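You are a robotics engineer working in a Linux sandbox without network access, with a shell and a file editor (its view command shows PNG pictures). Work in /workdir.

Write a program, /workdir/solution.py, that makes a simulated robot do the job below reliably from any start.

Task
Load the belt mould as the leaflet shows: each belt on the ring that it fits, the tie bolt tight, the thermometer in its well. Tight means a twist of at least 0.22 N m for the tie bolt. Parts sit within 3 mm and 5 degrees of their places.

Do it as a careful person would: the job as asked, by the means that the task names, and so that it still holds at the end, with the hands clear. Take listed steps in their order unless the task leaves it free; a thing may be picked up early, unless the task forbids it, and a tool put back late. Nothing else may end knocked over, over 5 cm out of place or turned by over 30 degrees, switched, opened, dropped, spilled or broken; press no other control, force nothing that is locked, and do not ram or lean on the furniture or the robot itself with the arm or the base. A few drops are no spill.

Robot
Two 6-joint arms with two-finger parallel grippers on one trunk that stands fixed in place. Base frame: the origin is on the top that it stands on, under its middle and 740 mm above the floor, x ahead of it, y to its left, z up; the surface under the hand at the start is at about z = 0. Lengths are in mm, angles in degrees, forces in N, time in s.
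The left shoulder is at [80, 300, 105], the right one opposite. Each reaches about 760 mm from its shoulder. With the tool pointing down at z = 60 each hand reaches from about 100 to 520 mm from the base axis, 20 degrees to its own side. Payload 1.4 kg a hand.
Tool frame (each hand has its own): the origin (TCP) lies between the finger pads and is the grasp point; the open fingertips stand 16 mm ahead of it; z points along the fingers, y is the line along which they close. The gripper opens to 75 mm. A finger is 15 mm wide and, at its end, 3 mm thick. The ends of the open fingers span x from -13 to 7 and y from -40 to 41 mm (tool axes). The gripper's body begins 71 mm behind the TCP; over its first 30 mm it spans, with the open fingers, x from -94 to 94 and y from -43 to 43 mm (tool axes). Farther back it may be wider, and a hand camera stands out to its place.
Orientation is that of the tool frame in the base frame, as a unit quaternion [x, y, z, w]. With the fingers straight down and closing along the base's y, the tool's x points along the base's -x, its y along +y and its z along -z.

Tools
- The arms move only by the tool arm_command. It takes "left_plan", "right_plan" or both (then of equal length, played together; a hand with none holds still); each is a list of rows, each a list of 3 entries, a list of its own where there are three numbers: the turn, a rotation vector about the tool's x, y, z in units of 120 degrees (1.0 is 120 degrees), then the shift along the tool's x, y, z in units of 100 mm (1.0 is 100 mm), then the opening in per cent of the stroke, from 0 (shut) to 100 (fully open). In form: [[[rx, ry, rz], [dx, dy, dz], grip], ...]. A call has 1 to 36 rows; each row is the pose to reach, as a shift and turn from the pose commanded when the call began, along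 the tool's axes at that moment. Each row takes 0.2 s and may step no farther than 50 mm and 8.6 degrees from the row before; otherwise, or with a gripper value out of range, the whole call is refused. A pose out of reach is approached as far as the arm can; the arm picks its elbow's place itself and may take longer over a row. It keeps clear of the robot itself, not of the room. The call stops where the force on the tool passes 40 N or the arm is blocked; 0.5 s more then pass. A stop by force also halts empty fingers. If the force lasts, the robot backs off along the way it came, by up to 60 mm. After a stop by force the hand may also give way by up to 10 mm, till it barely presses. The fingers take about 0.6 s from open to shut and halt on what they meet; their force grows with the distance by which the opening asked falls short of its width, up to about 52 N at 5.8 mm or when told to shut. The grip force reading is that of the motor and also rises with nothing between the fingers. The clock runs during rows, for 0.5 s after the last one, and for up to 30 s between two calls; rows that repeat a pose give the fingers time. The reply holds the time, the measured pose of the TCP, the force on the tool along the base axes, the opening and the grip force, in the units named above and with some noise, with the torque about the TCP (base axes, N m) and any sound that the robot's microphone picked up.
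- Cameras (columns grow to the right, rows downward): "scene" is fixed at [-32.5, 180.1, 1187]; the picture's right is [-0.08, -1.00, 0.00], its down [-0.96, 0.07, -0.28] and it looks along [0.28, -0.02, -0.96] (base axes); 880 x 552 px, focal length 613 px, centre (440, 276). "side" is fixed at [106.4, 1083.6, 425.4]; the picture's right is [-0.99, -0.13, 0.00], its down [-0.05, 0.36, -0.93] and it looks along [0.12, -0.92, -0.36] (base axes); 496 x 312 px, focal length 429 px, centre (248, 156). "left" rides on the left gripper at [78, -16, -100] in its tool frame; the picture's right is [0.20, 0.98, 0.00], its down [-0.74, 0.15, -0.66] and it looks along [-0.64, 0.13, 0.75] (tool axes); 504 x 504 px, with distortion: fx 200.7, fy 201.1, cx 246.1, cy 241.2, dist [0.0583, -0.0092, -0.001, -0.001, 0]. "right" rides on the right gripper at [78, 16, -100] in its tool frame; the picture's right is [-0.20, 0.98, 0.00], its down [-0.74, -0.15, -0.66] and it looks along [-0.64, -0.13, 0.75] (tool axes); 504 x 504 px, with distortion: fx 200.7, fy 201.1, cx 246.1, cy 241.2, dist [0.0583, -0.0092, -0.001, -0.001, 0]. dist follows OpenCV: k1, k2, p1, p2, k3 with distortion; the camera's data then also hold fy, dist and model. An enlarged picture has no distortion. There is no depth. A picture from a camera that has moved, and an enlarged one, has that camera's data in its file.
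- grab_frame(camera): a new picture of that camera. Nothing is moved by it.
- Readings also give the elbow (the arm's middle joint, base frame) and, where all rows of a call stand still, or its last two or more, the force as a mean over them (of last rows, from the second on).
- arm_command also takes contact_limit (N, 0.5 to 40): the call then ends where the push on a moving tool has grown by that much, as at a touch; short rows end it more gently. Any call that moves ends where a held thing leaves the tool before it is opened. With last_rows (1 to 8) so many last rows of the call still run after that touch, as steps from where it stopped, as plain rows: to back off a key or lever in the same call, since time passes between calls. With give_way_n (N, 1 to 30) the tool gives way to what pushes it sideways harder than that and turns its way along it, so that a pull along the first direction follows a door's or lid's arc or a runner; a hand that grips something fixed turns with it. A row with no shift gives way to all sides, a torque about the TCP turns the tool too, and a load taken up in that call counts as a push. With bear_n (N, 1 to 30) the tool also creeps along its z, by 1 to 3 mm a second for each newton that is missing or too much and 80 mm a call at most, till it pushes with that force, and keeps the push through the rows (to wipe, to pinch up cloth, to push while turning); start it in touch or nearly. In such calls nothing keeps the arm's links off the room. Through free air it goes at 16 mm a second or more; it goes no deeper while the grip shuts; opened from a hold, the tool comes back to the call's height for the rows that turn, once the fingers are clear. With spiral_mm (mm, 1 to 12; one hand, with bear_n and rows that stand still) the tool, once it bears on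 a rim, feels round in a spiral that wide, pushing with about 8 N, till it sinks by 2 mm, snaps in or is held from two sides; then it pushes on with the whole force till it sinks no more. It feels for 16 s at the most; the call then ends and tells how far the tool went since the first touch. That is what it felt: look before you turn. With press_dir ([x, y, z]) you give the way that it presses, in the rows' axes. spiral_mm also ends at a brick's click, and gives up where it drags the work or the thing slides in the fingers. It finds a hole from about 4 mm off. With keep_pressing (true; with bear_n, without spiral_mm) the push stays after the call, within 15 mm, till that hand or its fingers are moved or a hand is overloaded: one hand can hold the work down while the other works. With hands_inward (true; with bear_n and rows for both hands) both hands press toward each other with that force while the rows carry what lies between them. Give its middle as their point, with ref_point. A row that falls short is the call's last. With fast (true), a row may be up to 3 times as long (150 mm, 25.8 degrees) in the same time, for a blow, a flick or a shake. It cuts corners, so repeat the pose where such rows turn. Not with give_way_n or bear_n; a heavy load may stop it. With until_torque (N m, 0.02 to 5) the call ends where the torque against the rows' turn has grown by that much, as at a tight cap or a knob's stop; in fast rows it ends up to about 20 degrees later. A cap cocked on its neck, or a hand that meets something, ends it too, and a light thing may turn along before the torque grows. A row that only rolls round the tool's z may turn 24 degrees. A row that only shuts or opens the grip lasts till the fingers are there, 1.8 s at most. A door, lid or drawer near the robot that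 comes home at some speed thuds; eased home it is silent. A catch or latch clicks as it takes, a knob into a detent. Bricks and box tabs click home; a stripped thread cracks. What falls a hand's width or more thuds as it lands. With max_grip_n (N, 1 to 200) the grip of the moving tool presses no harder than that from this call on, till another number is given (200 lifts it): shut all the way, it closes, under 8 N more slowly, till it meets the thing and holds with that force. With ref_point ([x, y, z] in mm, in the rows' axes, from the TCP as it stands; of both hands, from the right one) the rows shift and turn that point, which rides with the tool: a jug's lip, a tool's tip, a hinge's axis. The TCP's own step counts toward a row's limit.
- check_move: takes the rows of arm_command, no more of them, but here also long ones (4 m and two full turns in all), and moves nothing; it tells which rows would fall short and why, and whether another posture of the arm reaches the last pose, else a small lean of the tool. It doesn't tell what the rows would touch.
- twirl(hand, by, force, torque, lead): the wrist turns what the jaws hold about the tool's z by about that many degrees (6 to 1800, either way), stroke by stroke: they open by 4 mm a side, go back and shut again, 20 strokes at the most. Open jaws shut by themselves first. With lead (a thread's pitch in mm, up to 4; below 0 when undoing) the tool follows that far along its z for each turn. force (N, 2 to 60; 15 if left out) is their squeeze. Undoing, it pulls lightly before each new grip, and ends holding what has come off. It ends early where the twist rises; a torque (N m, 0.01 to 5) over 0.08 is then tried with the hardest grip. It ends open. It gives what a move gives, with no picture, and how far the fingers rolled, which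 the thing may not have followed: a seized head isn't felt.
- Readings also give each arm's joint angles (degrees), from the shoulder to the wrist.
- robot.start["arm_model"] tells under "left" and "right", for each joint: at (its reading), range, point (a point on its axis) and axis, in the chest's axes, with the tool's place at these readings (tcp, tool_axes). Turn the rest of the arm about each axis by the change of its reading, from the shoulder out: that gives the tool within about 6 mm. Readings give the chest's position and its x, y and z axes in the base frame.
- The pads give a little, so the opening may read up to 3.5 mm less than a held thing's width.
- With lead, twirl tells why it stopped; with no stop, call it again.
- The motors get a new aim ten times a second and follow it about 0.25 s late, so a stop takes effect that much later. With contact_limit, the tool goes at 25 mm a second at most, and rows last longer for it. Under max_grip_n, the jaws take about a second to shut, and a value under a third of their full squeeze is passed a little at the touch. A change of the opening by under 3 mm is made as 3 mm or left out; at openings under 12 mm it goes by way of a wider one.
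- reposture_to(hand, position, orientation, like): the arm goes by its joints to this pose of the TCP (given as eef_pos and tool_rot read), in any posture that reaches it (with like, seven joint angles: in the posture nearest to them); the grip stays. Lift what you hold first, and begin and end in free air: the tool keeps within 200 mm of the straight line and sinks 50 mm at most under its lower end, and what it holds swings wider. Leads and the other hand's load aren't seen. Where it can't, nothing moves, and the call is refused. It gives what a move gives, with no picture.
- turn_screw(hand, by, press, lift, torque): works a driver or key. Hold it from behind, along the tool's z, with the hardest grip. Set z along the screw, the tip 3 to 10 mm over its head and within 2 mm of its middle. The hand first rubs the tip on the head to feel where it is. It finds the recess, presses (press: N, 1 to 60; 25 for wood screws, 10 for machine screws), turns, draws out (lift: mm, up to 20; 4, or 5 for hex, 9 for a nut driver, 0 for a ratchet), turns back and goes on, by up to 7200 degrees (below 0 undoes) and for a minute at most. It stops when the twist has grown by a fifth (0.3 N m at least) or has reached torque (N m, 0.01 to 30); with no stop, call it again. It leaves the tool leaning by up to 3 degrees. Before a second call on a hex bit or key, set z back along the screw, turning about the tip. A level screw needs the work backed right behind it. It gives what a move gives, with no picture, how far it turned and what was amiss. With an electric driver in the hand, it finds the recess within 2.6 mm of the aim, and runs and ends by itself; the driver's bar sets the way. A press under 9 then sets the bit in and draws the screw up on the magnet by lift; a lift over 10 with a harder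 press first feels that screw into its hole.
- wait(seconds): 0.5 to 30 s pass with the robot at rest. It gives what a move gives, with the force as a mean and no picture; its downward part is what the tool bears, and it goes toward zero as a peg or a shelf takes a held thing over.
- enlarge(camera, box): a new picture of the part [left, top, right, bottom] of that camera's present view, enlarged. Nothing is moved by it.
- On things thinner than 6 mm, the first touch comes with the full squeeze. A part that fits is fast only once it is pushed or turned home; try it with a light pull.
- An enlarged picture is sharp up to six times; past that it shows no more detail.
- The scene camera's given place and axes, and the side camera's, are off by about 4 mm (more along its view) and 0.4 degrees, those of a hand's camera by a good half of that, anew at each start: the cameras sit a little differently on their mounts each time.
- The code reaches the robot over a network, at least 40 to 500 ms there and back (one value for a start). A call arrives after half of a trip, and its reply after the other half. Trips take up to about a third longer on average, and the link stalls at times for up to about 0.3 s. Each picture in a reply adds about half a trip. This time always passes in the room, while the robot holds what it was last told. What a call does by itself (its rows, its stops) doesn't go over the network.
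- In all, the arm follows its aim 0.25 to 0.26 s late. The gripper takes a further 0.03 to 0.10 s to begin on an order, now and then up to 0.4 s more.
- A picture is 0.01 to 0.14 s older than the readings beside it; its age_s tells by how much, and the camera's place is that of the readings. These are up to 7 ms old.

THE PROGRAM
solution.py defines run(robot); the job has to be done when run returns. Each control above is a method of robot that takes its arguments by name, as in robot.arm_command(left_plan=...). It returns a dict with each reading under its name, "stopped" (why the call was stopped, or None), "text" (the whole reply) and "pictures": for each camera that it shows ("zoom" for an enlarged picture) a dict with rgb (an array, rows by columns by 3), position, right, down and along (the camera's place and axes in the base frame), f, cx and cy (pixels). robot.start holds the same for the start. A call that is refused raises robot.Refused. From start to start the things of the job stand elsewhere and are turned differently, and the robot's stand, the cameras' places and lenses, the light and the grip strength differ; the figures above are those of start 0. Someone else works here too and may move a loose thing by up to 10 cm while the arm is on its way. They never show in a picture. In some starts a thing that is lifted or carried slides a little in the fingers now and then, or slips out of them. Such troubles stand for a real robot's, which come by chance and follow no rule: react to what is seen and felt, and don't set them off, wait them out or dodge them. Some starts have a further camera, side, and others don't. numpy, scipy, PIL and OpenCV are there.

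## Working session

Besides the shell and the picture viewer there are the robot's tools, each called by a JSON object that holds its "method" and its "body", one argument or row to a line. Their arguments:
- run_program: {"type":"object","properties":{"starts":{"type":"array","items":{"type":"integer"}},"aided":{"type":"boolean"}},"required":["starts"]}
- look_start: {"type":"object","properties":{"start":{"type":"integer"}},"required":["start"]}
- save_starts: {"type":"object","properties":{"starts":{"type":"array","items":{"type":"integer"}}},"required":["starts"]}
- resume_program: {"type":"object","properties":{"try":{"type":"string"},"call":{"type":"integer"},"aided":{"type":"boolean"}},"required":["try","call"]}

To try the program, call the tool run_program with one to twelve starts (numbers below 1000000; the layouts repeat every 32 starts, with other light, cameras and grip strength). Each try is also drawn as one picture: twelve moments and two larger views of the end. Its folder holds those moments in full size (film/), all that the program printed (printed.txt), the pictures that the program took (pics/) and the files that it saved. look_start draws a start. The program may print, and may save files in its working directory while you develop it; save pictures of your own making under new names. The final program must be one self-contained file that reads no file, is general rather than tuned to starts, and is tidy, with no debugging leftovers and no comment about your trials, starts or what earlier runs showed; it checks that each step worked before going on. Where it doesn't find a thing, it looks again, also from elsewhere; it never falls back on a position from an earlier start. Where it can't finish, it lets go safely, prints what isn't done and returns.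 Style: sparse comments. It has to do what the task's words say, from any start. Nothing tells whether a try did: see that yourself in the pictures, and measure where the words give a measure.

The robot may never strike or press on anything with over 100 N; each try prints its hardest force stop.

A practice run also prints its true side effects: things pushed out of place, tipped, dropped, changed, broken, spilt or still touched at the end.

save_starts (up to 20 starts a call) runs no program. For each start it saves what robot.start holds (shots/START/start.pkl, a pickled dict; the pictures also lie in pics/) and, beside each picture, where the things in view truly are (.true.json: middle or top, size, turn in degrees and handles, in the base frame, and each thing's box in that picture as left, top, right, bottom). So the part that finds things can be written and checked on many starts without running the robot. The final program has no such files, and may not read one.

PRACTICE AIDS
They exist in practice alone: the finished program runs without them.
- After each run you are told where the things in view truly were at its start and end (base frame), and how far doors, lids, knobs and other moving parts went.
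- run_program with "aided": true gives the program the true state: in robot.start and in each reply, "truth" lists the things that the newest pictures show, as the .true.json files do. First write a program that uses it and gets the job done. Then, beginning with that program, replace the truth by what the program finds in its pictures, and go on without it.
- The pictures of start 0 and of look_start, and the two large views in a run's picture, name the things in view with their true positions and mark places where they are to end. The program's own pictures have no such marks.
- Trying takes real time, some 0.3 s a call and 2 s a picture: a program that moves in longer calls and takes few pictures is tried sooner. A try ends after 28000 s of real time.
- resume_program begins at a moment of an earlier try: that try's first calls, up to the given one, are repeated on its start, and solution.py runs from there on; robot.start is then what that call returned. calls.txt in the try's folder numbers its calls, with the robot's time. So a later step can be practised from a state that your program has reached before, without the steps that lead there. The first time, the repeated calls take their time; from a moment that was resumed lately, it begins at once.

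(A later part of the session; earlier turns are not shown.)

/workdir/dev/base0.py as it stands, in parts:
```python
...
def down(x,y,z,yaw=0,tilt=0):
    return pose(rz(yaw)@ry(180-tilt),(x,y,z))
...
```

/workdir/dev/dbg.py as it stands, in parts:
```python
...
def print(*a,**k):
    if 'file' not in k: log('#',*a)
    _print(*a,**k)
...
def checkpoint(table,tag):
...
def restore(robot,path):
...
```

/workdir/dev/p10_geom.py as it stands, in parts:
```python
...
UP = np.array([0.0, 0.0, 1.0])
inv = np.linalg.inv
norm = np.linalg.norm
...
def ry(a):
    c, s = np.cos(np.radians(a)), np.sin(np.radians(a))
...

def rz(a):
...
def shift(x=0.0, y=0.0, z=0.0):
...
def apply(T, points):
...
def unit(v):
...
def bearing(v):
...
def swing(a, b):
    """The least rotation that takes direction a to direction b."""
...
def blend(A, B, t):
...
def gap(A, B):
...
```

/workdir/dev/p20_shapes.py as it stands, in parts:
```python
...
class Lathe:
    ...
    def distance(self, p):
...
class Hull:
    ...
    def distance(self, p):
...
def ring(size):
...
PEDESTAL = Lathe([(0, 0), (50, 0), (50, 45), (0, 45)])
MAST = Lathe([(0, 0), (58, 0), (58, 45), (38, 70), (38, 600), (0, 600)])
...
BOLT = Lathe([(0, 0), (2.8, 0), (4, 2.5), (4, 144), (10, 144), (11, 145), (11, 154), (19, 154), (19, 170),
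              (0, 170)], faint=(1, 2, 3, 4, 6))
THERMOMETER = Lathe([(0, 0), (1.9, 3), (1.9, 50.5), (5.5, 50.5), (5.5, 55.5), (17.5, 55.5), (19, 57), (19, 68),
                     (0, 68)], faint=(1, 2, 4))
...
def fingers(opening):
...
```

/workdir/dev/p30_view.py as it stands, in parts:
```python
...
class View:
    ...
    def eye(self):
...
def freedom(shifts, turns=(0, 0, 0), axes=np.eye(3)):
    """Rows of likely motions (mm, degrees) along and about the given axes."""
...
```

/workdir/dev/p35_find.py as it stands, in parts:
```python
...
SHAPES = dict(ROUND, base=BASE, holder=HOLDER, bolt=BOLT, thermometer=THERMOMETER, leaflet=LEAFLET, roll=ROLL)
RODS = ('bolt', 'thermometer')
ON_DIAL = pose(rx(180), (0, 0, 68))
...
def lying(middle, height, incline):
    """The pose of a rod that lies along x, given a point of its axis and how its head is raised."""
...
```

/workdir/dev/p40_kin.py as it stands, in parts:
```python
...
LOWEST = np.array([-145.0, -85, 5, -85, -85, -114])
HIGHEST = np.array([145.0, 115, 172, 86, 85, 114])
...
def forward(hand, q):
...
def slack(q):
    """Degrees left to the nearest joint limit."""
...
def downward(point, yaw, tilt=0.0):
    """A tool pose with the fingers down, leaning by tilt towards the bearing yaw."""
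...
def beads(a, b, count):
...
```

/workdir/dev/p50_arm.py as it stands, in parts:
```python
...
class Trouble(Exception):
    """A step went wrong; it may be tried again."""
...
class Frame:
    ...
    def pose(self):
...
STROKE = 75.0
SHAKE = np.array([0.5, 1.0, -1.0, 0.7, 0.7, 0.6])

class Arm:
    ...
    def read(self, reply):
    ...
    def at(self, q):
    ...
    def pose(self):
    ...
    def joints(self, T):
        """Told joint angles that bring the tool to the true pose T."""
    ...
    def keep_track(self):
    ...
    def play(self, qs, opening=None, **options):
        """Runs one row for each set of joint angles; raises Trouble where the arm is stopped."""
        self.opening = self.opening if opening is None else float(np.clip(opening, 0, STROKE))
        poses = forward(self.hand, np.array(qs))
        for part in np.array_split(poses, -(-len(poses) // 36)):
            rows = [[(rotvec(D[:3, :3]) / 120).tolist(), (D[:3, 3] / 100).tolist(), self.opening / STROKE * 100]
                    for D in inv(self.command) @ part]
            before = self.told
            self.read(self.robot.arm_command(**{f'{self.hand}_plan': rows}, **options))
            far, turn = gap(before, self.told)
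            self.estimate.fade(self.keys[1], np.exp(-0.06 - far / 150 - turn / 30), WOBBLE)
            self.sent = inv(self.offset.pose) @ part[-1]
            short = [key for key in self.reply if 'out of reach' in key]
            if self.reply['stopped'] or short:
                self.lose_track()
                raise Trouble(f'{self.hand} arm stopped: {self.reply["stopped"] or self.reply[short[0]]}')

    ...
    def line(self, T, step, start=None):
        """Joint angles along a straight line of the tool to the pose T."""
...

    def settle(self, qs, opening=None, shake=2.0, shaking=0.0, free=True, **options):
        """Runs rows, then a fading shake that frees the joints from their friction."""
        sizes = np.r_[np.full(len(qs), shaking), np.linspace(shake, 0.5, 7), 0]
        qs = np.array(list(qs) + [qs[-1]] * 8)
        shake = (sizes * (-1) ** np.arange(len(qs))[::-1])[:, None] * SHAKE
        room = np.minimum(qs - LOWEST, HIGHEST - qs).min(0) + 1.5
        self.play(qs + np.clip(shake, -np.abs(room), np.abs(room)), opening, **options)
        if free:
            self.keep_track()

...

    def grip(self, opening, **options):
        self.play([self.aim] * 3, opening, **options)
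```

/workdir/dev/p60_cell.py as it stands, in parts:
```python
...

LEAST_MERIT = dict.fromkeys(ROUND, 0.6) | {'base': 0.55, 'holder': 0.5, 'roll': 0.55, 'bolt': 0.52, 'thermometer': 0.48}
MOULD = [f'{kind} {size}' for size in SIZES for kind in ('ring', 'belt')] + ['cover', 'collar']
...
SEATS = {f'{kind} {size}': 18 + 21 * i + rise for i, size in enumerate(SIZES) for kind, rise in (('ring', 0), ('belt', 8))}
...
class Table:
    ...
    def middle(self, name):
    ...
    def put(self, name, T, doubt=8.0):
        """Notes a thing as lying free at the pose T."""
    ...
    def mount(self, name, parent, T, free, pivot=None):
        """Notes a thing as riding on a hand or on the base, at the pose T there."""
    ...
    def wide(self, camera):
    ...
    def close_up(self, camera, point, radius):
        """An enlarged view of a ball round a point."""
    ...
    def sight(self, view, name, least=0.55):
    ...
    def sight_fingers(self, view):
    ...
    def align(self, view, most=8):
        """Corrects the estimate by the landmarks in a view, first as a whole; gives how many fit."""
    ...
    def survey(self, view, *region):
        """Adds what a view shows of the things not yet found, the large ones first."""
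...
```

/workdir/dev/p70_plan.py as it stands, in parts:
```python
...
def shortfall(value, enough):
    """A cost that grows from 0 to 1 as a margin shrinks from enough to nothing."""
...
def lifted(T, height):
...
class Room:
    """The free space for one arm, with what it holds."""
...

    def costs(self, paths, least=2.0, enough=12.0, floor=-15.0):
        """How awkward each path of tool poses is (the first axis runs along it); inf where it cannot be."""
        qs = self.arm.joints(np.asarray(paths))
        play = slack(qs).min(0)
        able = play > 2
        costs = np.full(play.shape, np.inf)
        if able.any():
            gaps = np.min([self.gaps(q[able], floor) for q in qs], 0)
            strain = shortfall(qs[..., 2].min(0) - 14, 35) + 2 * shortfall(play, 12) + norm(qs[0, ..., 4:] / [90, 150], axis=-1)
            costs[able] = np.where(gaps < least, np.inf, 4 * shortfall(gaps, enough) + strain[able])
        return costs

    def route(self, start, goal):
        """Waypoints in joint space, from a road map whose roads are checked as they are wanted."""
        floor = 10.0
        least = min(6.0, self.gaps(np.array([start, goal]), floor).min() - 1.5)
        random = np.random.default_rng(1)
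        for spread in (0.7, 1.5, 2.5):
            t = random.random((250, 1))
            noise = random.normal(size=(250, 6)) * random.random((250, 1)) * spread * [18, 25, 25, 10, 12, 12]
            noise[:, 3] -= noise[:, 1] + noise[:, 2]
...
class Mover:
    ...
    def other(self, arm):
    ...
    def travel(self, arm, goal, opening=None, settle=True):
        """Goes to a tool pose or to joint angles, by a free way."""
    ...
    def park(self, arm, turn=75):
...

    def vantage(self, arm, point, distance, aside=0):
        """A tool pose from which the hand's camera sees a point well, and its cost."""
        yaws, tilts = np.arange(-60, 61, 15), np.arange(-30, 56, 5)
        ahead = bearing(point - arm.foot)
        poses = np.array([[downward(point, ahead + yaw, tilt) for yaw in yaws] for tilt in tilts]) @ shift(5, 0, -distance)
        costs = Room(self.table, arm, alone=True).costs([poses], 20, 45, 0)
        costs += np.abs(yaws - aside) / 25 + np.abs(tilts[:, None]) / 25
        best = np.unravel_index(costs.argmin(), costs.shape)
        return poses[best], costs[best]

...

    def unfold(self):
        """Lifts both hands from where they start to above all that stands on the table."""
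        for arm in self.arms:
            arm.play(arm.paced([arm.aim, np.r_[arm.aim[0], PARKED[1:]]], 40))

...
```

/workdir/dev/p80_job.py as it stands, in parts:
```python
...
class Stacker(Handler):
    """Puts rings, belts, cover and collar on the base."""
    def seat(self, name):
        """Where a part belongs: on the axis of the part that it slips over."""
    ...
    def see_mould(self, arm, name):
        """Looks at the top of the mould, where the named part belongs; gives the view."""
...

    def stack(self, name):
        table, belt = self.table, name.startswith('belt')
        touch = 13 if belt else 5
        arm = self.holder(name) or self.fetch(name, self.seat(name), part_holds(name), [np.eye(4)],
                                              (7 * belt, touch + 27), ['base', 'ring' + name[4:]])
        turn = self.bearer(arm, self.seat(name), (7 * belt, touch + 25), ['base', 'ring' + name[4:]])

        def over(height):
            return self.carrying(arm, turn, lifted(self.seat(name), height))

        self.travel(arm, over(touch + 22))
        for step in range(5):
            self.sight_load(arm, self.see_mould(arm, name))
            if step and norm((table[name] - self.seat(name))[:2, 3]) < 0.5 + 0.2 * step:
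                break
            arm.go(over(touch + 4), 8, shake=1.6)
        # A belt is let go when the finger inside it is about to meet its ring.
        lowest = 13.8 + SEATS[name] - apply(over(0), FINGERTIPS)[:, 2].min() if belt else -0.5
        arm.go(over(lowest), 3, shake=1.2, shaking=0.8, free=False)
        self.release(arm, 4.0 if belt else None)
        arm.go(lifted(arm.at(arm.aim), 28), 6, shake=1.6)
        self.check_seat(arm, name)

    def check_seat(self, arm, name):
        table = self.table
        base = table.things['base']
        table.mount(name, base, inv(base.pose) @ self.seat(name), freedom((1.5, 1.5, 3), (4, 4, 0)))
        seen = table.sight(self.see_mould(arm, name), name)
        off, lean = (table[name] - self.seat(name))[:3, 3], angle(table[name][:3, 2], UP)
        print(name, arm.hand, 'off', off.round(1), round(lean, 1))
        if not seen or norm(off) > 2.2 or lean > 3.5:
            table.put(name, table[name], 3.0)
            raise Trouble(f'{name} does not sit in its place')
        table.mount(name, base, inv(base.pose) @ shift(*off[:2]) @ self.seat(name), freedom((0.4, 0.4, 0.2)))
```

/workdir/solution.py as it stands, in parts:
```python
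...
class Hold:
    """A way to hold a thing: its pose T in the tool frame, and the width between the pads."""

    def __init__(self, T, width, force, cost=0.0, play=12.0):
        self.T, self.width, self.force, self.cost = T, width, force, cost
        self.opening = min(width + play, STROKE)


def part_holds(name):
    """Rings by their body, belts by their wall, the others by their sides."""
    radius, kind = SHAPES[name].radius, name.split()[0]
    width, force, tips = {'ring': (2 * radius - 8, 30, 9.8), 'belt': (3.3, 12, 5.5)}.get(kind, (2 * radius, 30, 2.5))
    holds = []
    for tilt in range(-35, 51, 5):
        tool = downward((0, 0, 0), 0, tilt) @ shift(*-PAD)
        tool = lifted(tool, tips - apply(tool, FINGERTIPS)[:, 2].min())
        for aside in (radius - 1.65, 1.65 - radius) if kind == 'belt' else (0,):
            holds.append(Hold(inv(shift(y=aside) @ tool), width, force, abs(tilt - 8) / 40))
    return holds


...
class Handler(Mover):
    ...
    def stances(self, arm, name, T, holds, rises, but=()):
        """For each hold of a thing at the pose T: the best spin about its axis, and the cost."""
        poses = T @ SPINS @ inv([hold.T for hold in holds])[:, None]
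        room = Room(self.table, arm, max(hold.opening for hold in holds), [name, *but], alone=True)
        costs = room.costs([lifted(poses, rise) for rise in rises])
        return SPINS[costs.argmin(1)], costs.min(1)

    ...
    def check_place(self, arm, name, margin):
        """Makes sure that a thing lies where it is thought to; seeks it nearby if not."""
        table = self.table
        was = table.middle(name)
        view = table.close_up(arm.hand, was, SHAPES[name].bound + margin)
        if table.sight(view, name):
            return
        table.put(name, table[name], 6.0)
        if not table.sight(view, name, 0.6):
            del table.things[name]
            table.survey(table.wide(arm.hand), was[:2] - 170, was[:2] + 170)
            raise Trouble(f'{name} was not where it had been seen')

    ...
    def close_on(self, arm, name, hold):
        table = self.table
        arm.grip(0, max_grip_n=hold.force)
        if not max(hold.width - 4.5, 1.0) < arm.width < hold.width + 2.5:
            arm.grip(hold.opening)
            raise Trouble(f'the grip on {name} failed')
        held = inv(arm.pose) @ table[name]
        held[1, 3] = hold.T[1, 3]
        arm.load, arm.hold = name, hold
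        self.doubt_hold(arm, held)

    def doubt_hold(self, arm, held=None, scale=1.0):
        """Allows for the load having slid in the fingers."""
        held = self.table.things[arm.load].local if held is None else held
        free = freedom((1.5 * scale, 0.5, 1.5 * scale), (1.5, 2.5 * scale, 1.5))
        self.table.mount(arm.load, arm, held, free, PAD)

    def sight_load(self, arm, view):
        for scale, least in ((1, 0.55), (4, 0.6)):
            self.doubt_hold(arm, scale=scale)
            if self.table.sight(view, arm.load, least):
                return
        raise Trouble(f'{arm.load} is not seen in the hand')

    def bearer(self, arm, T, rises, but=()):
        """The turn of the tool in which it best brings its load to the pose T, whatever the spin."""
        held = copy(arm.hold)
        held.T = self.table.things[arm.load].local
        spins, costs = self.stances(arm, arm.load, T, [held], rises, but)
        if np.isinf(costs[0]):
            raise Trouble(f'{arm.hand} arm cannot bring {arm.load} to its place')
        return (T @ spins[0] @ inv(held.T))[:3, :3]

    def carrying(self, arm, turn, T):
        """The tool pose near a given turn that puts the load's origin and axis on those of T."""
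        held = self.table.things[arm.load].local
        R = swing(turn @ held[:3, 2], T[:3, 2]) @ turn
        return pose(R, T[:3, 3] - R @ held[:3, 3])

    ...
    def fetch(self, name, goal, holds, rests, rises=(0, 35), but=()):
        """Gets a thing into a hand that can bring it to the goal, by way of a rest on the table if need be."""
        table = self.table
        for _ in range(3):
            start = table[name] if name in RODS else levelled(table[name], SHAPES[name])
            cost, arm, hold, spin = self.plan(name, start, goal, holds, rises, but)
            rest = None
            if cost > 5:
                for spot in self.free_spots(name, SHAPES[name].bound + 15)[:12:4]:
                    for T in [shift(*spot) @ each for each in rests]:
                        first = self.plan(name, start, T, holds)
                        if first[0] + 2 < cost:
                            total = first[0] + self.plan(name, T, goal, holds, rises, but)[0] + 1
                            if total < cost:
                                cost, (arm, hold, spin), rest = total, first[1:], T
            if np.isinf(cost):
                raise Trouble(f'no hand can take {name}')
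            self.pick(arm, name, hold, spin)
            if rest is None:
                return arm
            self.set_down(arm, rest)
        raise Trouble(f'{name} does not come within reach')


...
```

```bash
cd /workdir && python - <<'E'
import re
p='dev/p50_arm.py';s=open(p).read()
s=s.replace("SHAKE = np.array([0.5, 1.0, -1.0, 0.7, 0.7, 0.6])","SHAKE = np.array([0.65, 1.0, -1.15, 0.7, 0.6, 0.6])")
s=s.replace('''        poses = forward(self.hand, np.array(qs))
        for part in np.array_split(poses, -(-len(poses) // 36)):
''','''        poses = [self.command]
        for T in forward(self.hand, np.array(qs)):
            count = int(max(np.divide(gap(poses[-1], T), (48, 8.4)))) + 1
            poses += [blend(poses[-1], T, (k + 1) / count) for k in range(count)]
        for part in np.array_split(np.array(poses[1:]), -(-len(poses[1:]) // 36)):
''')
a=s.index("    def settle(self");b=s.index("    def grip(self")
s=s[:a]+'''    def settle(self, qs, opening=None, shake=1.6, shaking=0.0, free=True, **options):
        """Runs rows, then a fading shake that frees the joints from their friction."""
        sizes = np.r_[np.full(len(qs), shaking), np.linspace(shake, 0.25, 14), 0]
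        qs = np.array(list(qs) + [qs[-1]] * 15)
        shake = (sizes * (-1) ** np.arange(len(qs))[::-1])[:, None] * SHAKE
        room = np.minimum(qs - LOWEST, HIGHEST - qs).min(0) + 1.5
        self.play(qs + np.clip(shake, -np.abs(room), np.abs(room)), opening, **options)
        if free:
            self.keep_track()

    def go(self, T, step=15, within=np.inf, **options):
        """Moves in a straight line, and settles anew while it rests too far off; gives how far off it is."""
        aim = T
        for _ in range(5):
            self.settle(self.line(aim, step), **options)
            miss = T[:3, 3] - self.pose[:3, 3]
            if not within < norm(miss) < 7:
                break
            aim = shift(*0.4 * miss) @ aim
        return norm(miss)

'''+s[b:]
open(p,'w').write(s)

p='dev/p70_plan.py';s=open(p).read()
a=s.index("    def costs(self");b=s.index("    def route(self")
s=s[:a]+'''    def best(self, paths, extra=0.0, least=2.0, enough=12.0):
        """Of tool poses by [step of a path, kind, variant]: each kind's least awkward variant, and its cost."""
        paths = np.asarray(paths)
        qs = self.arm.joints(paths)
        play = slack(qs).min(0)
        heights = (paths[..., 2, :3] @ self.carried[:, :3].T + paths[..., 2, 3:] - self.carried[:, 3]).min(0)
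        strain = shortfall(qs[..., 2].min(0) - 14, 35) + 2 * shortfall(play, 12) + norm(qs[0, ..., 4:] / [90, 150], axis=-1)
        strain += extra + 4 * shortfall(heights[..., self.carried[:, 3] > 10].min(-1), enough)
        strain[(play < 2) | (heights.min(-1) < least - 1)] = np.inf
        variants, costs = np.zeros(len(play), int), np.full(len(play), np.inf)
        for choice in strain.argsort(1).T:
            i = np.flatnonzero(strain[np.arange(len(play)), choice] < costs)
            if not len(i):
                break
            gaps = np.min([self.gaps(q[i, choice[i]], -enough) for q in qs], 0)
            cost = np.where(gaps < least, np.inf, 4 * shortfall(gaps, enough) + strain[i, choice[i]])
            variants[i] = np.where(cost < costs[i], choice[i], variants[i])
            costs[i] = np.minimum(cost, costs[i])
        return variants, costs

'''+s[b:]
a=s.index("    def vantage(self");b=s.index("    def unfold(self")
s=s[:a]+'''    def vantage(self, arm, point, distance, aside=0, tilt=0):
        """A tool pose from which the hand's camera sees a point well, and its cost."""
        yaws, tilts = np.mgrid[-75:76:15, -30:76:5].reshape(2, -1)
        ahead = bearing(point - arm.foot)
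        poses = np.array([downward(point, ahead + a, t) for a, t in zip(yaws, tilts)]) @ shift(5, 0, -distance)
        room = Room(self.table, arm, alone=not self.other(arm).load)
        variants, costs = room.best([[poses]], (np.abs(yaws - aside) + np.abs(tilts - tilt)) / 25, 20, 45)
        return poses[variants[0]], costs[0]

    def behold(self, arm, point, distance=170, aside=0, tilt=0):
        """Brings a hand's camera to look at a point; gives its wide view, or None if it cannot."""
        T, cost = self.vantage(arm, point, distance, aside, tilt)
        if np.isinf(cost):
            return None
        if not self.other(arm).load:
            self.park(self.other(arm))
        self.travel(arm, T)
        view = self.table.wide(arm.hand)
        self.table.sight_fingers(view)
        self.table.align(view)
        return view

'''+s[b:]
open(p,'w').write(s)
E
cat > dev/p75_handle.py <<'E'


# ---------------------------------------------------------------- taking and leaving things

PAD = np.array([-1.5, 0.0, 8.0])
FINGERTIPS = np.array([(5, 0, 14.5), (-6.5, 0, 12.1)])
SPINS = np.array([pose(rz(a)) for a in range(0, 360, 10)])


class Hold:
    """A way to hold a thing: its pose T in the tool frame, and the width between the pads."""

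    def __init__(self, T, width, force, cost=0.0):
        self.T, self.width, self.force, self.cost = T, width, force, cost
        self.opening = min(width + 12, STROKE)
        self.height = apply(inv(T), PAD)[2]


def part_holds(name):
    """Rings by their body, belts by their wall, the others by their sides."""
    radius, kind = SHAPES[name].radius, name.split()[0]
    width, force, tips = {'ring': (2 * radius - 8, 30, 10.5), 'belt': (3.3, 12, 5.5)}.get(kind, (2 * radius, 30, 3.5))
    holds = []
    for tilt in range(-35, 51, 5):
        tool = downward((0, 0, 0), 0, tilt) @ shift(*-PAD)
        tool = lifted(tool, tips - apply(tool, FINGERTIPS)[:, 2].min())
        for aside in (radius - 1.65, 1.65 - radius) if kind == 'belt' else (0,):
            holds.append(Hold(inv(shift(y=aside) @ tool), width, force, abs(tilt - 8) / 40))
    return holds


def rod_holds(shape, height, width, slants, cost):
    """Holds across the axis at a height; slant is the angle from the fingers to the rod's tip."""
    outline = np.vstack([beads((6, 0, 14), (6, 0, -70), 29), beads((-6, 0, 12), (-78, 0, -71), 37)])
    hand = np.vstack([outline + [0, width / 2 + 2.5, 0], beads((-90, 0, -60), (90, 0, -80), 40)])
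    poses = [shift(*PAD) @ pose(ry(180 + slant)) @ shift(z=-height) for slant in slants]
    return [Hold(T, width, 35, cost + (slant < 0) / 2) for T, slant in zip(poses, slants)
            if shape.distance(apply(inv(T), hand)).min() > 2]


def both_ways(*span):
    return [sign * slant for slant in range(*span) for sign in (1, -1)]


HOLDS = {name: part_holds(name) for name in MOULD}
HOLDS['bolt'] = [hold for height, width, cost in ((120, 8, 0), (108, 8, 0.3), (80, 8, 0.6), (162, 38, 2))
                 for hold in rod_holds(BOLT, height, width, both_ways(54, 125, 10), cost)]
HOLDS['thermometer'] = (rod_holds(THERMOMETER, 62, 38, range(-50, 111, 10), 0)
                        + rod_holds(THERMOMETER, 22, 3.8, both_ways(90, 181, 15), 0)
                        + rod_holds(THERMOMETER, 34, 3.8, both_ways(75, 121, 15), 0.5))
RESTS = {'bolt': [pose(rz(yaw)) @ lying(85, 11.5, 5.5) for yaw in range(0, 360, 30)],
         'thermometer': [ON_DIAL] + [pose(rz(yaw)) @ lying(34, 12, 17) for yaw in range(0, 360, 45)]}
MEETINGS = [pose(rz(yaw) @ ry(90), (x, 0, z)) @ shift(z=-40)
            for x, z in ((230, 200), (330, 230), (400, 300)) for yaw in (-115, -90, -65, 65, 90, 115)]


def backed(T, distance, in_air=False):
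    """Tool poses drawn back from a grasp: along the fingers, or as nearly upwards as the pads allow."""
    way = -T[..., :3, 2] if in_air else unit(UP - T[..., 2:3, 1] * T[..., :3, 1])
    T = T.copy()
    T[..., :3, 3] += distance * way
    return T


def aligned(R, T):
    """The pose with the origin and axis of T whose spin about that axis is nearest to the turn R."""
    return pose(swing(R[:3, 2], T[:3, 2]) @ R[:3, :3], T[:3, 3])


class Plan:
    """For each hand and hold of a thing: what it costs to get it to its goal, and where to take it first."""

    def __init__(self, costs):
        self.costs, self.stations = costs, {}

    def add(self, stations, stances, partners=None):
        """Allows for a change of grip at each station: on the table or, between partner holds, in the air."""
        before = self.costs.copy()
        for T in stations:
            here = stances(T)
            onward = here + before
            onward = onward.min() if partners is None else np.where(partners, onward[::-1, None], np.inf).min(2)
            for key in zip(*np.nonzero(here + onward + 1 < self.costs)):
                self.stations[key] = T, partners is not None
            self.costs = np.minimum(self.costs, here + onward + 1)


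class Handler(Mover):
    """Picks things up, hands them over and sets them down."""

    def holder(self, name):
        return next((arm for arm in self.arms if arm.load == name), None)

    def stances(self, arm, name, T, holds, backs=(0, 20, 50), but=(), in_air=False, alone=True):
        """For each hold of a thing at the pose T: the best spin about its axis, and the cost."""
        poses = T @ SPINS @ inv([hold.T for hold in holds])[:, None]
        openings = np.array([hold.opening for hold in holds])
        askew = np.abs(poses[..., 2, 1]) * (0 if in_air else 3)
        spins, costs = np.zeros(len(holds), int), np.zeros(len(holds))
        for opening in set(openings):
            i = openings == opening
            room = Room(self.table, arm, opening, [name, *but], alone)
            spins[i], costs[i] = room.best([backed(poses[i], back, in_air) for back in backs], askew[i])
        return SPINS[spins], costs + [hold.cost / 2 for hold in holds]

    def ratings(self, name, T, **options):
        return np.array([self.stances(arm, name, T, HOLDS[name], **options)[1] for arm in self.arms])

    def rests(self, name):
        """Poses in which a thing may be left on the table, with room round it and near both arms."""
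        table, shape = self.table, SHAPES[name]
        spots = apply(table['base'], np.mgrid[-330:331:30, -150:181:30, 0:1].reshape(3, -1).T)
        solids = table.solids([name]) + [(MAST, np.eye(4))] + [(PEDESTAL, shift(*arm.foot)) for arm in self.arms]
        awkward = sum((norm(spots - arm.foot, axis=1) - 330) ** 2 for arm in self.arms) ** 0.5
        attitudes, rests = RESTS.get(name, [np.eye(4)] * 3), []
        for T in attitudes:
            axis = apply(T, np.linspace(0, shape.top, 6)[:, None] * UP) * [1, 1, 0] + 6 * UP
            points = (spots[:, None] + axis).reshape(-1, 3)
            gaps = np.min([solid.distance(apply(inv(S), points)) for solid, S in solids], 0)
            gaps = gaps.reshape(len(spots), -1).min(1) - shape.radius
            best = np.argmin(awkward + 300 * shortfall(gaps, 60) + 1e4 * (gaps < 10))
            rests += [shift(*spots[best]) @ T] * int(gaps[best] >= 10)
            awkward = awkward + 150 / len(attitudes) * (norm(spots - spots[best], axis=1) < 70)
        return rests

    def check_place(self, arm, name, margin):
        """Makes sure that a thing lies where it is thought to; seeks it nearby if not."""
        table = self.table
        was = table.middle(name)
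        view = table.close_up(arm.hand, was, SHAPES[name].bound + margin)
        if table.sight(view, name):
            return
        if self.holder(name):
            return self.sight_load(self.holder(name), view)
        table.put(name, table[name], 6.0)
        if not table.sight(view, name, 0.6):
            del table.things[name]
            table.survey(table.wide(arm.hand), was[:2] - 170, was[:2] + 170)
            raise Trouble(f'{name} was not where it had been seen')

    def pick(self, arm, name, hold, spin):
        """Takes a thing from the table, or from the other hand."""
        table, giver = self.table, self.holder(name)
        turn = table[name] @ spin

        def grasp(back):
            return backed(aligned(turn, table[name]) @ inv(hold.T), back, bool(giver))

        if not giver:
            self.park(self.other(arm))
        self.travel(arm, grasp(50), hold.opening)
        self.check_place(arm, name, 35)
        arm.go(grasp(20))
        self.check_place(arm, name, 18)
        if arm.go(grasp(0), 6, 1.4, shake=1.3, shaking=0.8, free=False) > 4:
            raise Trouble(f'something keeps the hand from {name}')
        self.close_on(arm, name, hold)
        if giver:
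            giver.grip(giver.hold.opening + 8)
            giver.load = None
        leaving = giver or arm
        leaving.play(leaving.line(backed(leaving.at(leaving.aim), 45, bool(giver)), 10))

    def close_on(self, arm, name, hold):
        arm.grip(0, max_grip_n=hold.force)
        if not max(hold.width - 4.5, 1.0) < arm.width < hold.width + 2.5:
            arm.grip(hold.opening)
            raise Trouble(f'the grip on {name} failed')
        held = inv(arm.pose) @ self.table[name]
        held[1, 3] += hold.T[1, 3] - apply(held, hold.height * UP)[1]
        arm.load, arm.hold = name, hold
        self.doubt_hold(arm, held)

    def doubt_hold(self, arm, held=None, scale=1.0):
        """Allows for the load having slid in the fingers."""
        held = self.table.things[arm.load].local if held is None else held
        free = freedom((1.5 * scale, 0.5, 1.5 * scale), (1.5, 2.5 * scale, 1.5))
        self.table.mount(arm.load, arm, held, free, PAD)

    def sight_load(self, arm, view=None):
        table = self.table
        view = view or table.close_up(arm.hand, table.middle(arm.load), SHAPES[arm.load].bound + 20)
        for scale, least in ((1, 0.55), (4, 0.6)):
            self.doubt_hold(arm, scale=scale)
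            if table.sight(view, arm.load, least):
                return
        raise Trouble(f'{arm.load} is not seen in the hand')

    def bearer(self, arm, T, **options):
        """The spin about its axis in which a hand best brings its load to the pose T, as a turn of the load."""
        held = copy(arm.hold)
        held.T = self.table.things[arm.load].local
        spins, costs = self.stances(arm, arm.load, T, [held], **options)
        if np.isinf(costs[0]):
            raise Trouble(f'{arm.hand} arm cannot bring {arm.load} to its place')
        return T @ spins[0] @ inv(held.T)

    def carrying(self, arm, turn, T):
        """The tool pose near a given turn that puts the load's origin and axis on those of T."""
        held = self.table.things[arm.load].local
        return aligned(turn @ held, T) @ inv(held)

    def release(self, arm, opening):
        arm.grip(opening)
        name, arm.load = arm.load, None
        self.table.put(name, self.table[name], 3.0)

    def set_down(self, arm, T):
        name, turn = arm.load, self.bearer(arm, T, backs=(2, 35))
        self.travel(arm, backed(self.carrying(arm, turn, T), 25))
        self.sight_load(arm)
        arm.go(self.carrying(arm, turn, T), 5, 2.0, shake=1.3, shaking=0.8, free=False)
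        self.release(arm, arm.hold.opening)
        self.table.put(name, T, 3.0)
        arm.go(backed(arm.at(arm.aim), 45), 10)
        self.check_place(arm, name, 30)

    def plan(self, name, goal_costs):
        """Adds changes of grip to a plan until there is an easy way to the goal."""
        plan, start = Plan(goal_costs), self.ratings(name, self.table[name])
        heights = np.array([hold.height for hold in HOLDS[name]])
        partners = heights - heights[:, None] > 25
        if name == 'thermometer' and (start + plan.costs).min() > 5:
            plan.add(MEETINGS, lambda T: self.ratings(name, T, backs=(0, 50), in_air=True), partners)
        for enough in (5 + 3 * (name in RODS), 99):
            if (start + plan.costs).min() > enough:
                plan.add(self.rests(name), lambda T: self.ratings(name, T))
        return plan

    def take(self, name, plan):
        """Takes a thing with the hand and hold that suit a plan best; gives their numbers."""
        giver = self.holder(name)
        ways = [self.stances(arm, name, self.table[name], HOLDS[name], in_air=bool(giver), alone=not giver)
                for arm in self.arms]
        costs = plan.costs + [cost + (np.inf if arm is giver else 0) for arm, (_, cost) in zip(self.arms, ways)]
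        a, h = np.unravel_index(costs.argmin(), costs.shape)
        if np.isinf(costs[a, h]):
            raise Trouble(f'no hand can take {name}')
        self.pick(self.arms[a], name, HOLDS[name][h], ways[a][0][h])
        return a, h

    def fetch(self, name, goal_costs):
        """Gets a thing into a hand that can bring it to its goal; gives that arm."""
        plan = self.plan(name, goal_costs)
        for _ in range(5):
            key = self.take(name, plan)
            arm = self.arms[key[0]]
            if key not in plan.stations:
                return arm
            T, in_air = plan.stations[key]
            if in_air:
                self.travel(arm, self.carrying(arm, self.bearer(arm, T, backs=(0, 50), in_air=True), T))
                self.sight_load(arm)
            else:
                self.set_down(arm, T)
        raise Trouble(f'{name} does not come within reach')
E
python - <<'E'
p='/workdir/dev/p80_job.py';s=open(p).read()
a=s.index("    def stack(self");b=s.index("    def check_seat")
s=s[:a]+'''    def stack(self, name):
        table, belt = self.table, name.startswith('belt')
        touch = 13 if belt else 5
        way = dict(backs=(7 * belt, touch + 25), but=['base', 'ring' + name[4:]])
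        arm = self.holder(name) or self.fetch(name, self.ratings(name, self.seat(name), **way))
        turn = self.bearer(arm, self.seat(name), **way)

        def over(height):
            return self.carrying(arm, turn, lifted(self.seat(name), height))

        self.travel(arm, over(touch + 22))
        for step in range(5):
            self.sight_load(arm, self.see_mould(arm, name))
            if step and norm((table[name] - self.seat(name))[:2, 3]) < 0.8 + 0.2 * step:
                break
            arm.go(over(touch + 4), 8, 1.2)
        # A belt is let go when the finger inside it is about to meet its ring.
        lowest = 13.8 + SEATS[name] - apply(over(0), FINGERTIPS)[:, 2].min() if belt else -0.5
        arm.go(over(lowest), 3, 2.0, shake=1.2, shaking=0.8, free=False)
        self.release(arm, arm.hold.width + 4 if belt else arm.hold.opening)
        arm.go(lifted(arm.at(arm.aim), 28), 6)
        self.check_seat(arm, name)

'''+s[b:]
open(p,'w').write(s)
E
cat > dev/e7.py <<'E'

def run(robot):
    table=restore(robot,'/workdir/runs/016_start0/ck_belt48.pkl');st=Stacker(table)
    for name in MOULD[6:]:
        try: st.stack(name)
        except Trouble as e: print(e);break
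        checkpoint(table,name.replace(' ',''))
E
./mk e7; cat dev/dv.py
```

```text
import json,pickle,glob,sys,time,os
from PIL import Image
for f in sorted(glob.glob('/workdir/dev/p[0-9][0-9]_*.py')): exec(compile(open(f).read(),f,'exec'))
np.set_printoptions(precision=2,suppress=True,linewidth=170)
def loadpic(f):
    d=json.load(open(f[:-4]+'.json'));d['rgb']=np.array(Image.open(f).convert('RGB'));return d
def truth(s):
    T={}
    for f in glob.glob(f'/workdir/shots/{s%32}/pics/*.true.json')+glob.glob(f'/workdir/shots/{s%32+32}/pics/*.true.json'):
        for x in json.load(open(f))['things']:
            n=x['name'];d=int(x['size'][0])
            k=f'ring{d}' if n.endswith('ring') else f'belt{d}' if n.endswith('belt') else n.split()[-1]
            T[k]=x
    return T
def dots(im,view,shape,T,f,steel=False,r=12):
    v=view.part(apply(T,shape.centre),shape.bound,steel);k=Contour(v,shape,T)
    if len(k.px):
        for p,o in zip(k.px-v.c+view.c,k.offsets(2.3)):
            cv2.circle(im,tuple(np.int32(f(p)*16)),r,(0,255,0) if abs(o)<1.3 else (255,0,0),-1,cv2.LINE_AA,4)
def draw(view,items,z=1,r=12):
    im=cv2.resize(view.rgb,None,fx=z,fy=z,interpolation=cv2.INTER_CUBIC)
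    for sh,T in items: dots(im,view,sh,T,lambda p:(p+.5)*z-.5,sh in(BOLT,THERMOMETER,LEAFLET),r)
    return im
def crop(view,shape,T,w=200,text='',steel=False,k=1.25):
    c=view.project(apply(T,shape.centre));r=shape.bound*view.scale(apply(T,shape.centre))*k;z=w/2/r
    im=cv2.warpAffine(view.rgb,np.array([[z,0,w/2-z*c[0]],[0,z,w/2-z*c[1]]]),(w,w),flags=cv2.INTER_CUBIC)
    dots(im,view,shape,T,lambda p:(p-c)*z+w/2,steel)
    cv2.putText(im,text,(2,12),0,0.42,(255,0,255),1)
    return im
def tile(ims,cols,out='/workdir/m.png',w=None):
    if w: ims=[cv2.resize(i,(w,int(w*i.shape[0]/i.shape[1])),interpolation=cv2.INTER_AREA) for i in ims]
    h=max(i.shape[0] for i in ims);w=max(i.shape[1] for i in ims)
    W=np.zeros((h*((len(ims)+cols-1)//cols),w*cols,3),np.uint8)
    for k,i in enumerate(ims): W[k//cols*h:k//cols*h+i.shape[0],k%cols*w:k%cols*w+i.shape[1]]=i
    Image.fromarray(W).save(out)

class Fake:
    Refused=Exception
    def __init__(s,start): s.start=pickle.load(open(f'/workdir/shots/{start%32}/start.pkl','rb'))
def offline(path,start):
    st=pickle.load(open(path,'rb'));t=Table(Fake(start))
    for h,(c,o,l,m) in st['arms'].items():
        a=t.arms[h];a.sent=a.told=c;a.q=inverse(h,c);a.opening,a.load=o,l;a.camera.anchor=m;a.width=o
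    for n,(A,F,p,v) in sorted(st['things'].items(),key=lambda kv:kv[1][2] is not None):
        t.things[n]=Frame(t.estimate,n,A,F,p and (t.arms.get(p) or t.things[p]),v)
    t.estimate.x,t.estimate.P,t.estimate.slots=st['x'],st['P'],st['slots']
    return t
def why(room,q):
    c,r=room.arm.balls(np.array([q]),room.carried);c=c[0];o=[]
    for sh,T in room.solids:
        d=sh.distance(apply(inv(T),c))-r;o.append((round(d.min()),next((n for n,x in SHAPES.items() if x is sh),type(sh).__name__),int(d.argmin())))
    return sorted(o)[:3],round((c[:,2]-r).min()),room.gaps(np.array([q])).round()
```

{"method": "resume_program", "body": {
  "try": "016_start0",
  "call": 148
}}

```text
start 0: the program ran to its end; ended at 606 s after 70 calls; force stops 0; side effects: none; picture: runs/019_start0/film.png
truly, at the start (base frame, mm): largest mould ring middle [167.0, 234.0, 13.0], turned -67.0 degrees; uncured belt middle [151.0, 83.0, 6.0], turned -8.0 degrees; large mould ring middle [423.0, 148.0, 13.0], turned -117.0 degrees; uncured belt middle [555.0, -265.0, 6.0], turned 108.0 degrees; medium mould ring middle [320.0, 329.0, 13.0], turned -162.0 degrees; uncured belt middle [462.0, -383.0, 6.0], turned 103.0 degrees; small mould ring middle [383.0, 523.0, 13.0], turned 25.0 degrees; uncured belt middle [411.0, 18.0, 6.0], turned 110.0 degrees; smallest mould ring middle [172.0, 412.0, 13.0], turned -86.0 degrees; uncured belt middle [321.0, -124.0, 6.0], turned 156.0 degrees; mould cover middle [476.0, 253.0, 10.0], turned 76.0 degrees; thrust collar middle [486.0, -29.0, 8.0], turned 46.0 degrees; dial thermometer middle [606.0, -382.0, 34.0], turned -117.0 degrees; tie bolt middle [301.0, -312.0, 12.0], turned 32.0 degrees; bolt holder middle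 [455.0, -230.0, 45.0], turned -90.0 degrees; mould base middle [305.0, 100.0, 24.0], turned -90.0 degrees
truly, at the end (base frame, mm): largest mould ring middle [305.0, 100.0, 31.0], turned -115.0 degrees; uncured belt middle [305.0, 100.0, 32.0], turned 15.0 degrees; large mould ring middle [305.0, 99.0, 52.0], turned -140.0 degrees; uncured belt middle [305.0, 99.0, 53.0], turned 160.0 degrees; medium mould ring middle [305.0, 99.0, 73.0], turned 153.0 degrees; uncured belt middle [305.0, 99.0, 74.0], turned 164.0 degrees; small mould ring middle [305.0, 99.0, 94.0], turned -46.0 degrees; uncured belt middle [304.0, 100.0, 95.0], turned 88.0 degrees; smallest mould ring middle [305.0, 99.0, 115.0], turned 153.0 degrees; uncured belt middle [305.0, 101.0, 122.0], turned 168.0 degrees; mould cover middle [476.0, 253.0, 10.0], turned 76.0 degrees; thrust collar middle [486.0, -29.0, 8.0], turned 46.0 degrees; dial thermometer middle [606.0, -382.0, 34.0], turned -117.0 degrees; tie bolt middle [301.0, -312.0, 12.0], turned 32.0 degrees; mould base middle [305.0, 100.0, 24.0], turned -90.0 degrees; leaflet middle [651.0, 82.0, 133.0], turned -91.0 degrees
ring 42 left off [ 0.9 -0.1 -0. ] 0.5
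belt 42 left off [-0.3  0.2 -0.4] 0.5
ring 36 left off [-0.3 -0.2  0.9] 0.5
belt 36 left off [ 0.9 -0.3  5.3] 15.5
belt 36 does not sit in its place
```

```bash
cd /workdir && python - <<'E'
import json,glob
for s in (0,5,7,10,16):
    seen=set()
    for f in glob.glob(f'shots/{s}/pics/*.true.json'):
        for x in json.load(open(f))['things']:
            if x['name'] in('tie bolt','dial thermometer') and x['name'] not in seen:
                seen.add(x['name']);x.pop('box',0);print(s,x)
E
python summ.py 25 | cut -c1-200; cat runs/019_start0/printed.txt
```

```text
0 {'name': 'dial thermometer', 'centre': [606.0, -382.0, 34.0], 'size': [38.0, 37.0, 68.0], 'yaw': -117.0, 'tilt': 180, 'foot_top_z': [0.0, 68.0]}
0 {'name': 'tie bolt', 'centre': [301.0, -312.0, 12.0], 'size': [40.0, 40.0, 170.0], 'yaw': 32.0, 'tilt': 84, 'foot_top_z': [-19.0, 44.0]}
5 {'name': 'dial thermometer', 'centre': [216.0, -503.0, 19.0], 'size': [38.0, 37.0, 68.0], 'yaw': 28.0, 'tilt': 90, 'foot_top_z': [-8.0, 45.0]}
5 {'name': 'tie bolt', 'centre': [358.0, -221.0, 12.0], 'size': [40.0, 40.0, 170.0], 'yaw': -94.0, 'tilt': 84, 'foot_top_z': [-24.0, 49.0]}
7 {'name': 'dial thermometer', 'centre': [-47.0, -180.0, 34.0], 'size': [38.0, 37.0, 68.0], 'yaw': 55.0, 'tilt': 180, 'foot_top_z': [0.0, 68.0]}
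7 {'name': 'tie bolt', 'centre': [266.0, -101.0, 19.0], 'size': [40.0, 40.0, 170.0], 'yaw': 126.0, 'tilt': 79, 'foot_top_z': [-16.0, 54.0]}
10 {'name': 'dial thermometer', 'centre': [451.0, 85.0, 13.0], 'size': [38.0, 37.0, 68.0], 'yaw': -19.0, 'tilt': 75, 'foot_top_z': [-18.0, 44.0]}
10 {'name': 'tie bolt', 'centre': [392.0, -236.0, 12.0], 'size': [40.0, 40.0, 170.0], 'yaw': -61.0, 'tilt': 84, 'foot_top_z': [-20.0, 45.0]}
16 {'name': 'dial thermometer', 'centre': [413.0, -260.0, 31.0], 'size': [38.0, 37.0, 68.0], 'yaw': 169.0, 'tilt': 90, 'foot_top_z': [12.0, 49.0]}
16 {'name': 'tie bolt', 'centre': [527.0, -290.0, 18.0], 'size': [40.0, 40.0, 170.0], 'yaw': -74.0, 'tilt': 89, 'foot_top_z': [-9.0, 44.0]}
25 True [ 333.  458. 1159.] 478 larg 348,377; belt 252,161; large 615,499; belt 379,-279; medium 508,323; belt 473,-210; small 518,149; belt 121,-1; small 823,298; belt 188,-31; cover 698,274; thrust 
ring 42 left off [ 0.9 -0.1 -0. ] 0.5
belt 42 left off [-0.3  0.2 -0.4] 0.5
ring 36 left off [-0.3 -0.2  0.9] 0.5
belt 36 left off [ 0.9 -0.3  5.3] 15.5
belt 36 does not sit in its place
```

```bash
cd /workdir && ./lg 019 'xx' 207 | tail -32; ./vv 019 400 4 205-220
```

```text
c207 grip (0,) {'max_grip_n': 12} 5.2 11.9
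c209 settle left 15 err [-0.4 0 -1.4] 0.1 q [-36 4 90 69 -2 0.] F [-0.1, 0.1, 0.2] w 5.2
c210 see left ring 42 no sup 0.93 sh 0.12 moved [1.2 -1.9 1.5] 0.2
c210 see left ring 42 no sup 0.93 sh 0.11 moved [1.3 -1.9 1.5] 0.2
c210 see left belt 42 OK sup 0.80 sh 0.55 moved [-0.6 -0.1 -1.] 0.1
c210 see left ring 36 OK sup 0.86 sh 0.73 moved [-0.2 0.3 1.3] 0.2
c210 see left belt 36 OK sup 0.95 sh 0.83 moved [2.4 -0.3 3.2] 7.7
c211 settle left 3 err [-1.3 -0.1 0.4] 0.0 q [-40 -2 102 58 3 -2.] F [0.5, 0.0, -0.4] w 5.2
c212 settle left 1 err [0.4 -0 -1.] 0.3 q [-39 -2 102 58 3 -1.] F [2.5, -2.0, 0.2] w 5.2
c213 settle left 1 err [0.1 -0 0.2] 0.0 q [-40 -2 101 58 3 -1.] F [2.3, -0.6, 1.3] w 5.2
c214 see left ring 42 OK sup 0.78 sh 0.30 moved [-0 0.1 -0.4] 0.1
c214 see left belt 42 OK sup 0.81 sh 0.50 moved [0.1 -0.3 0.] 0.1
c214 see left ring 36 OK sup 0.92 sh 0.54 moved [-0.6 0.4 1.] 0.1
c214 see left belt 36 OK sup 0.89 sh 0.83 moved [0 0 -0.1] 0.6
c215 settle left 2 err [0.4 0.3 1.9] 0.4 q [-40 -2 103 57 4 -2.] F [-3.8, 1.4, -2.5] w 5.2
c216 grip (7.3,) {} 6.5 0.1
c217 settle left 5 err [-0.3 -0.5 1.7] 0.2 q [-40 -1 95 64 4 -1.] F [-0.7, 0.3, -0.7] w 6.5
c218 see left ring 42 OK sup 0.78 sh 0.29 moved [0 -0.1 -0.3] 0.2
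c218 see left belt 42 OK sup 0.82 sh 0.43 moved [0.2 -0.4 -0.5] 0.0
c218 see left ring 36 OK sup 0.76 sh 0.84 moved [-0.1 0.8 0.5] 0.1
c218 see left belt 36 OK sup 0.97 sh 0.88 moved [0.5 1.4 5.1] 16.0
c218 # belt 36 left off [0.9 -0.3 5.3] 15.5
c218 # belt 36 does not sit in its place
```

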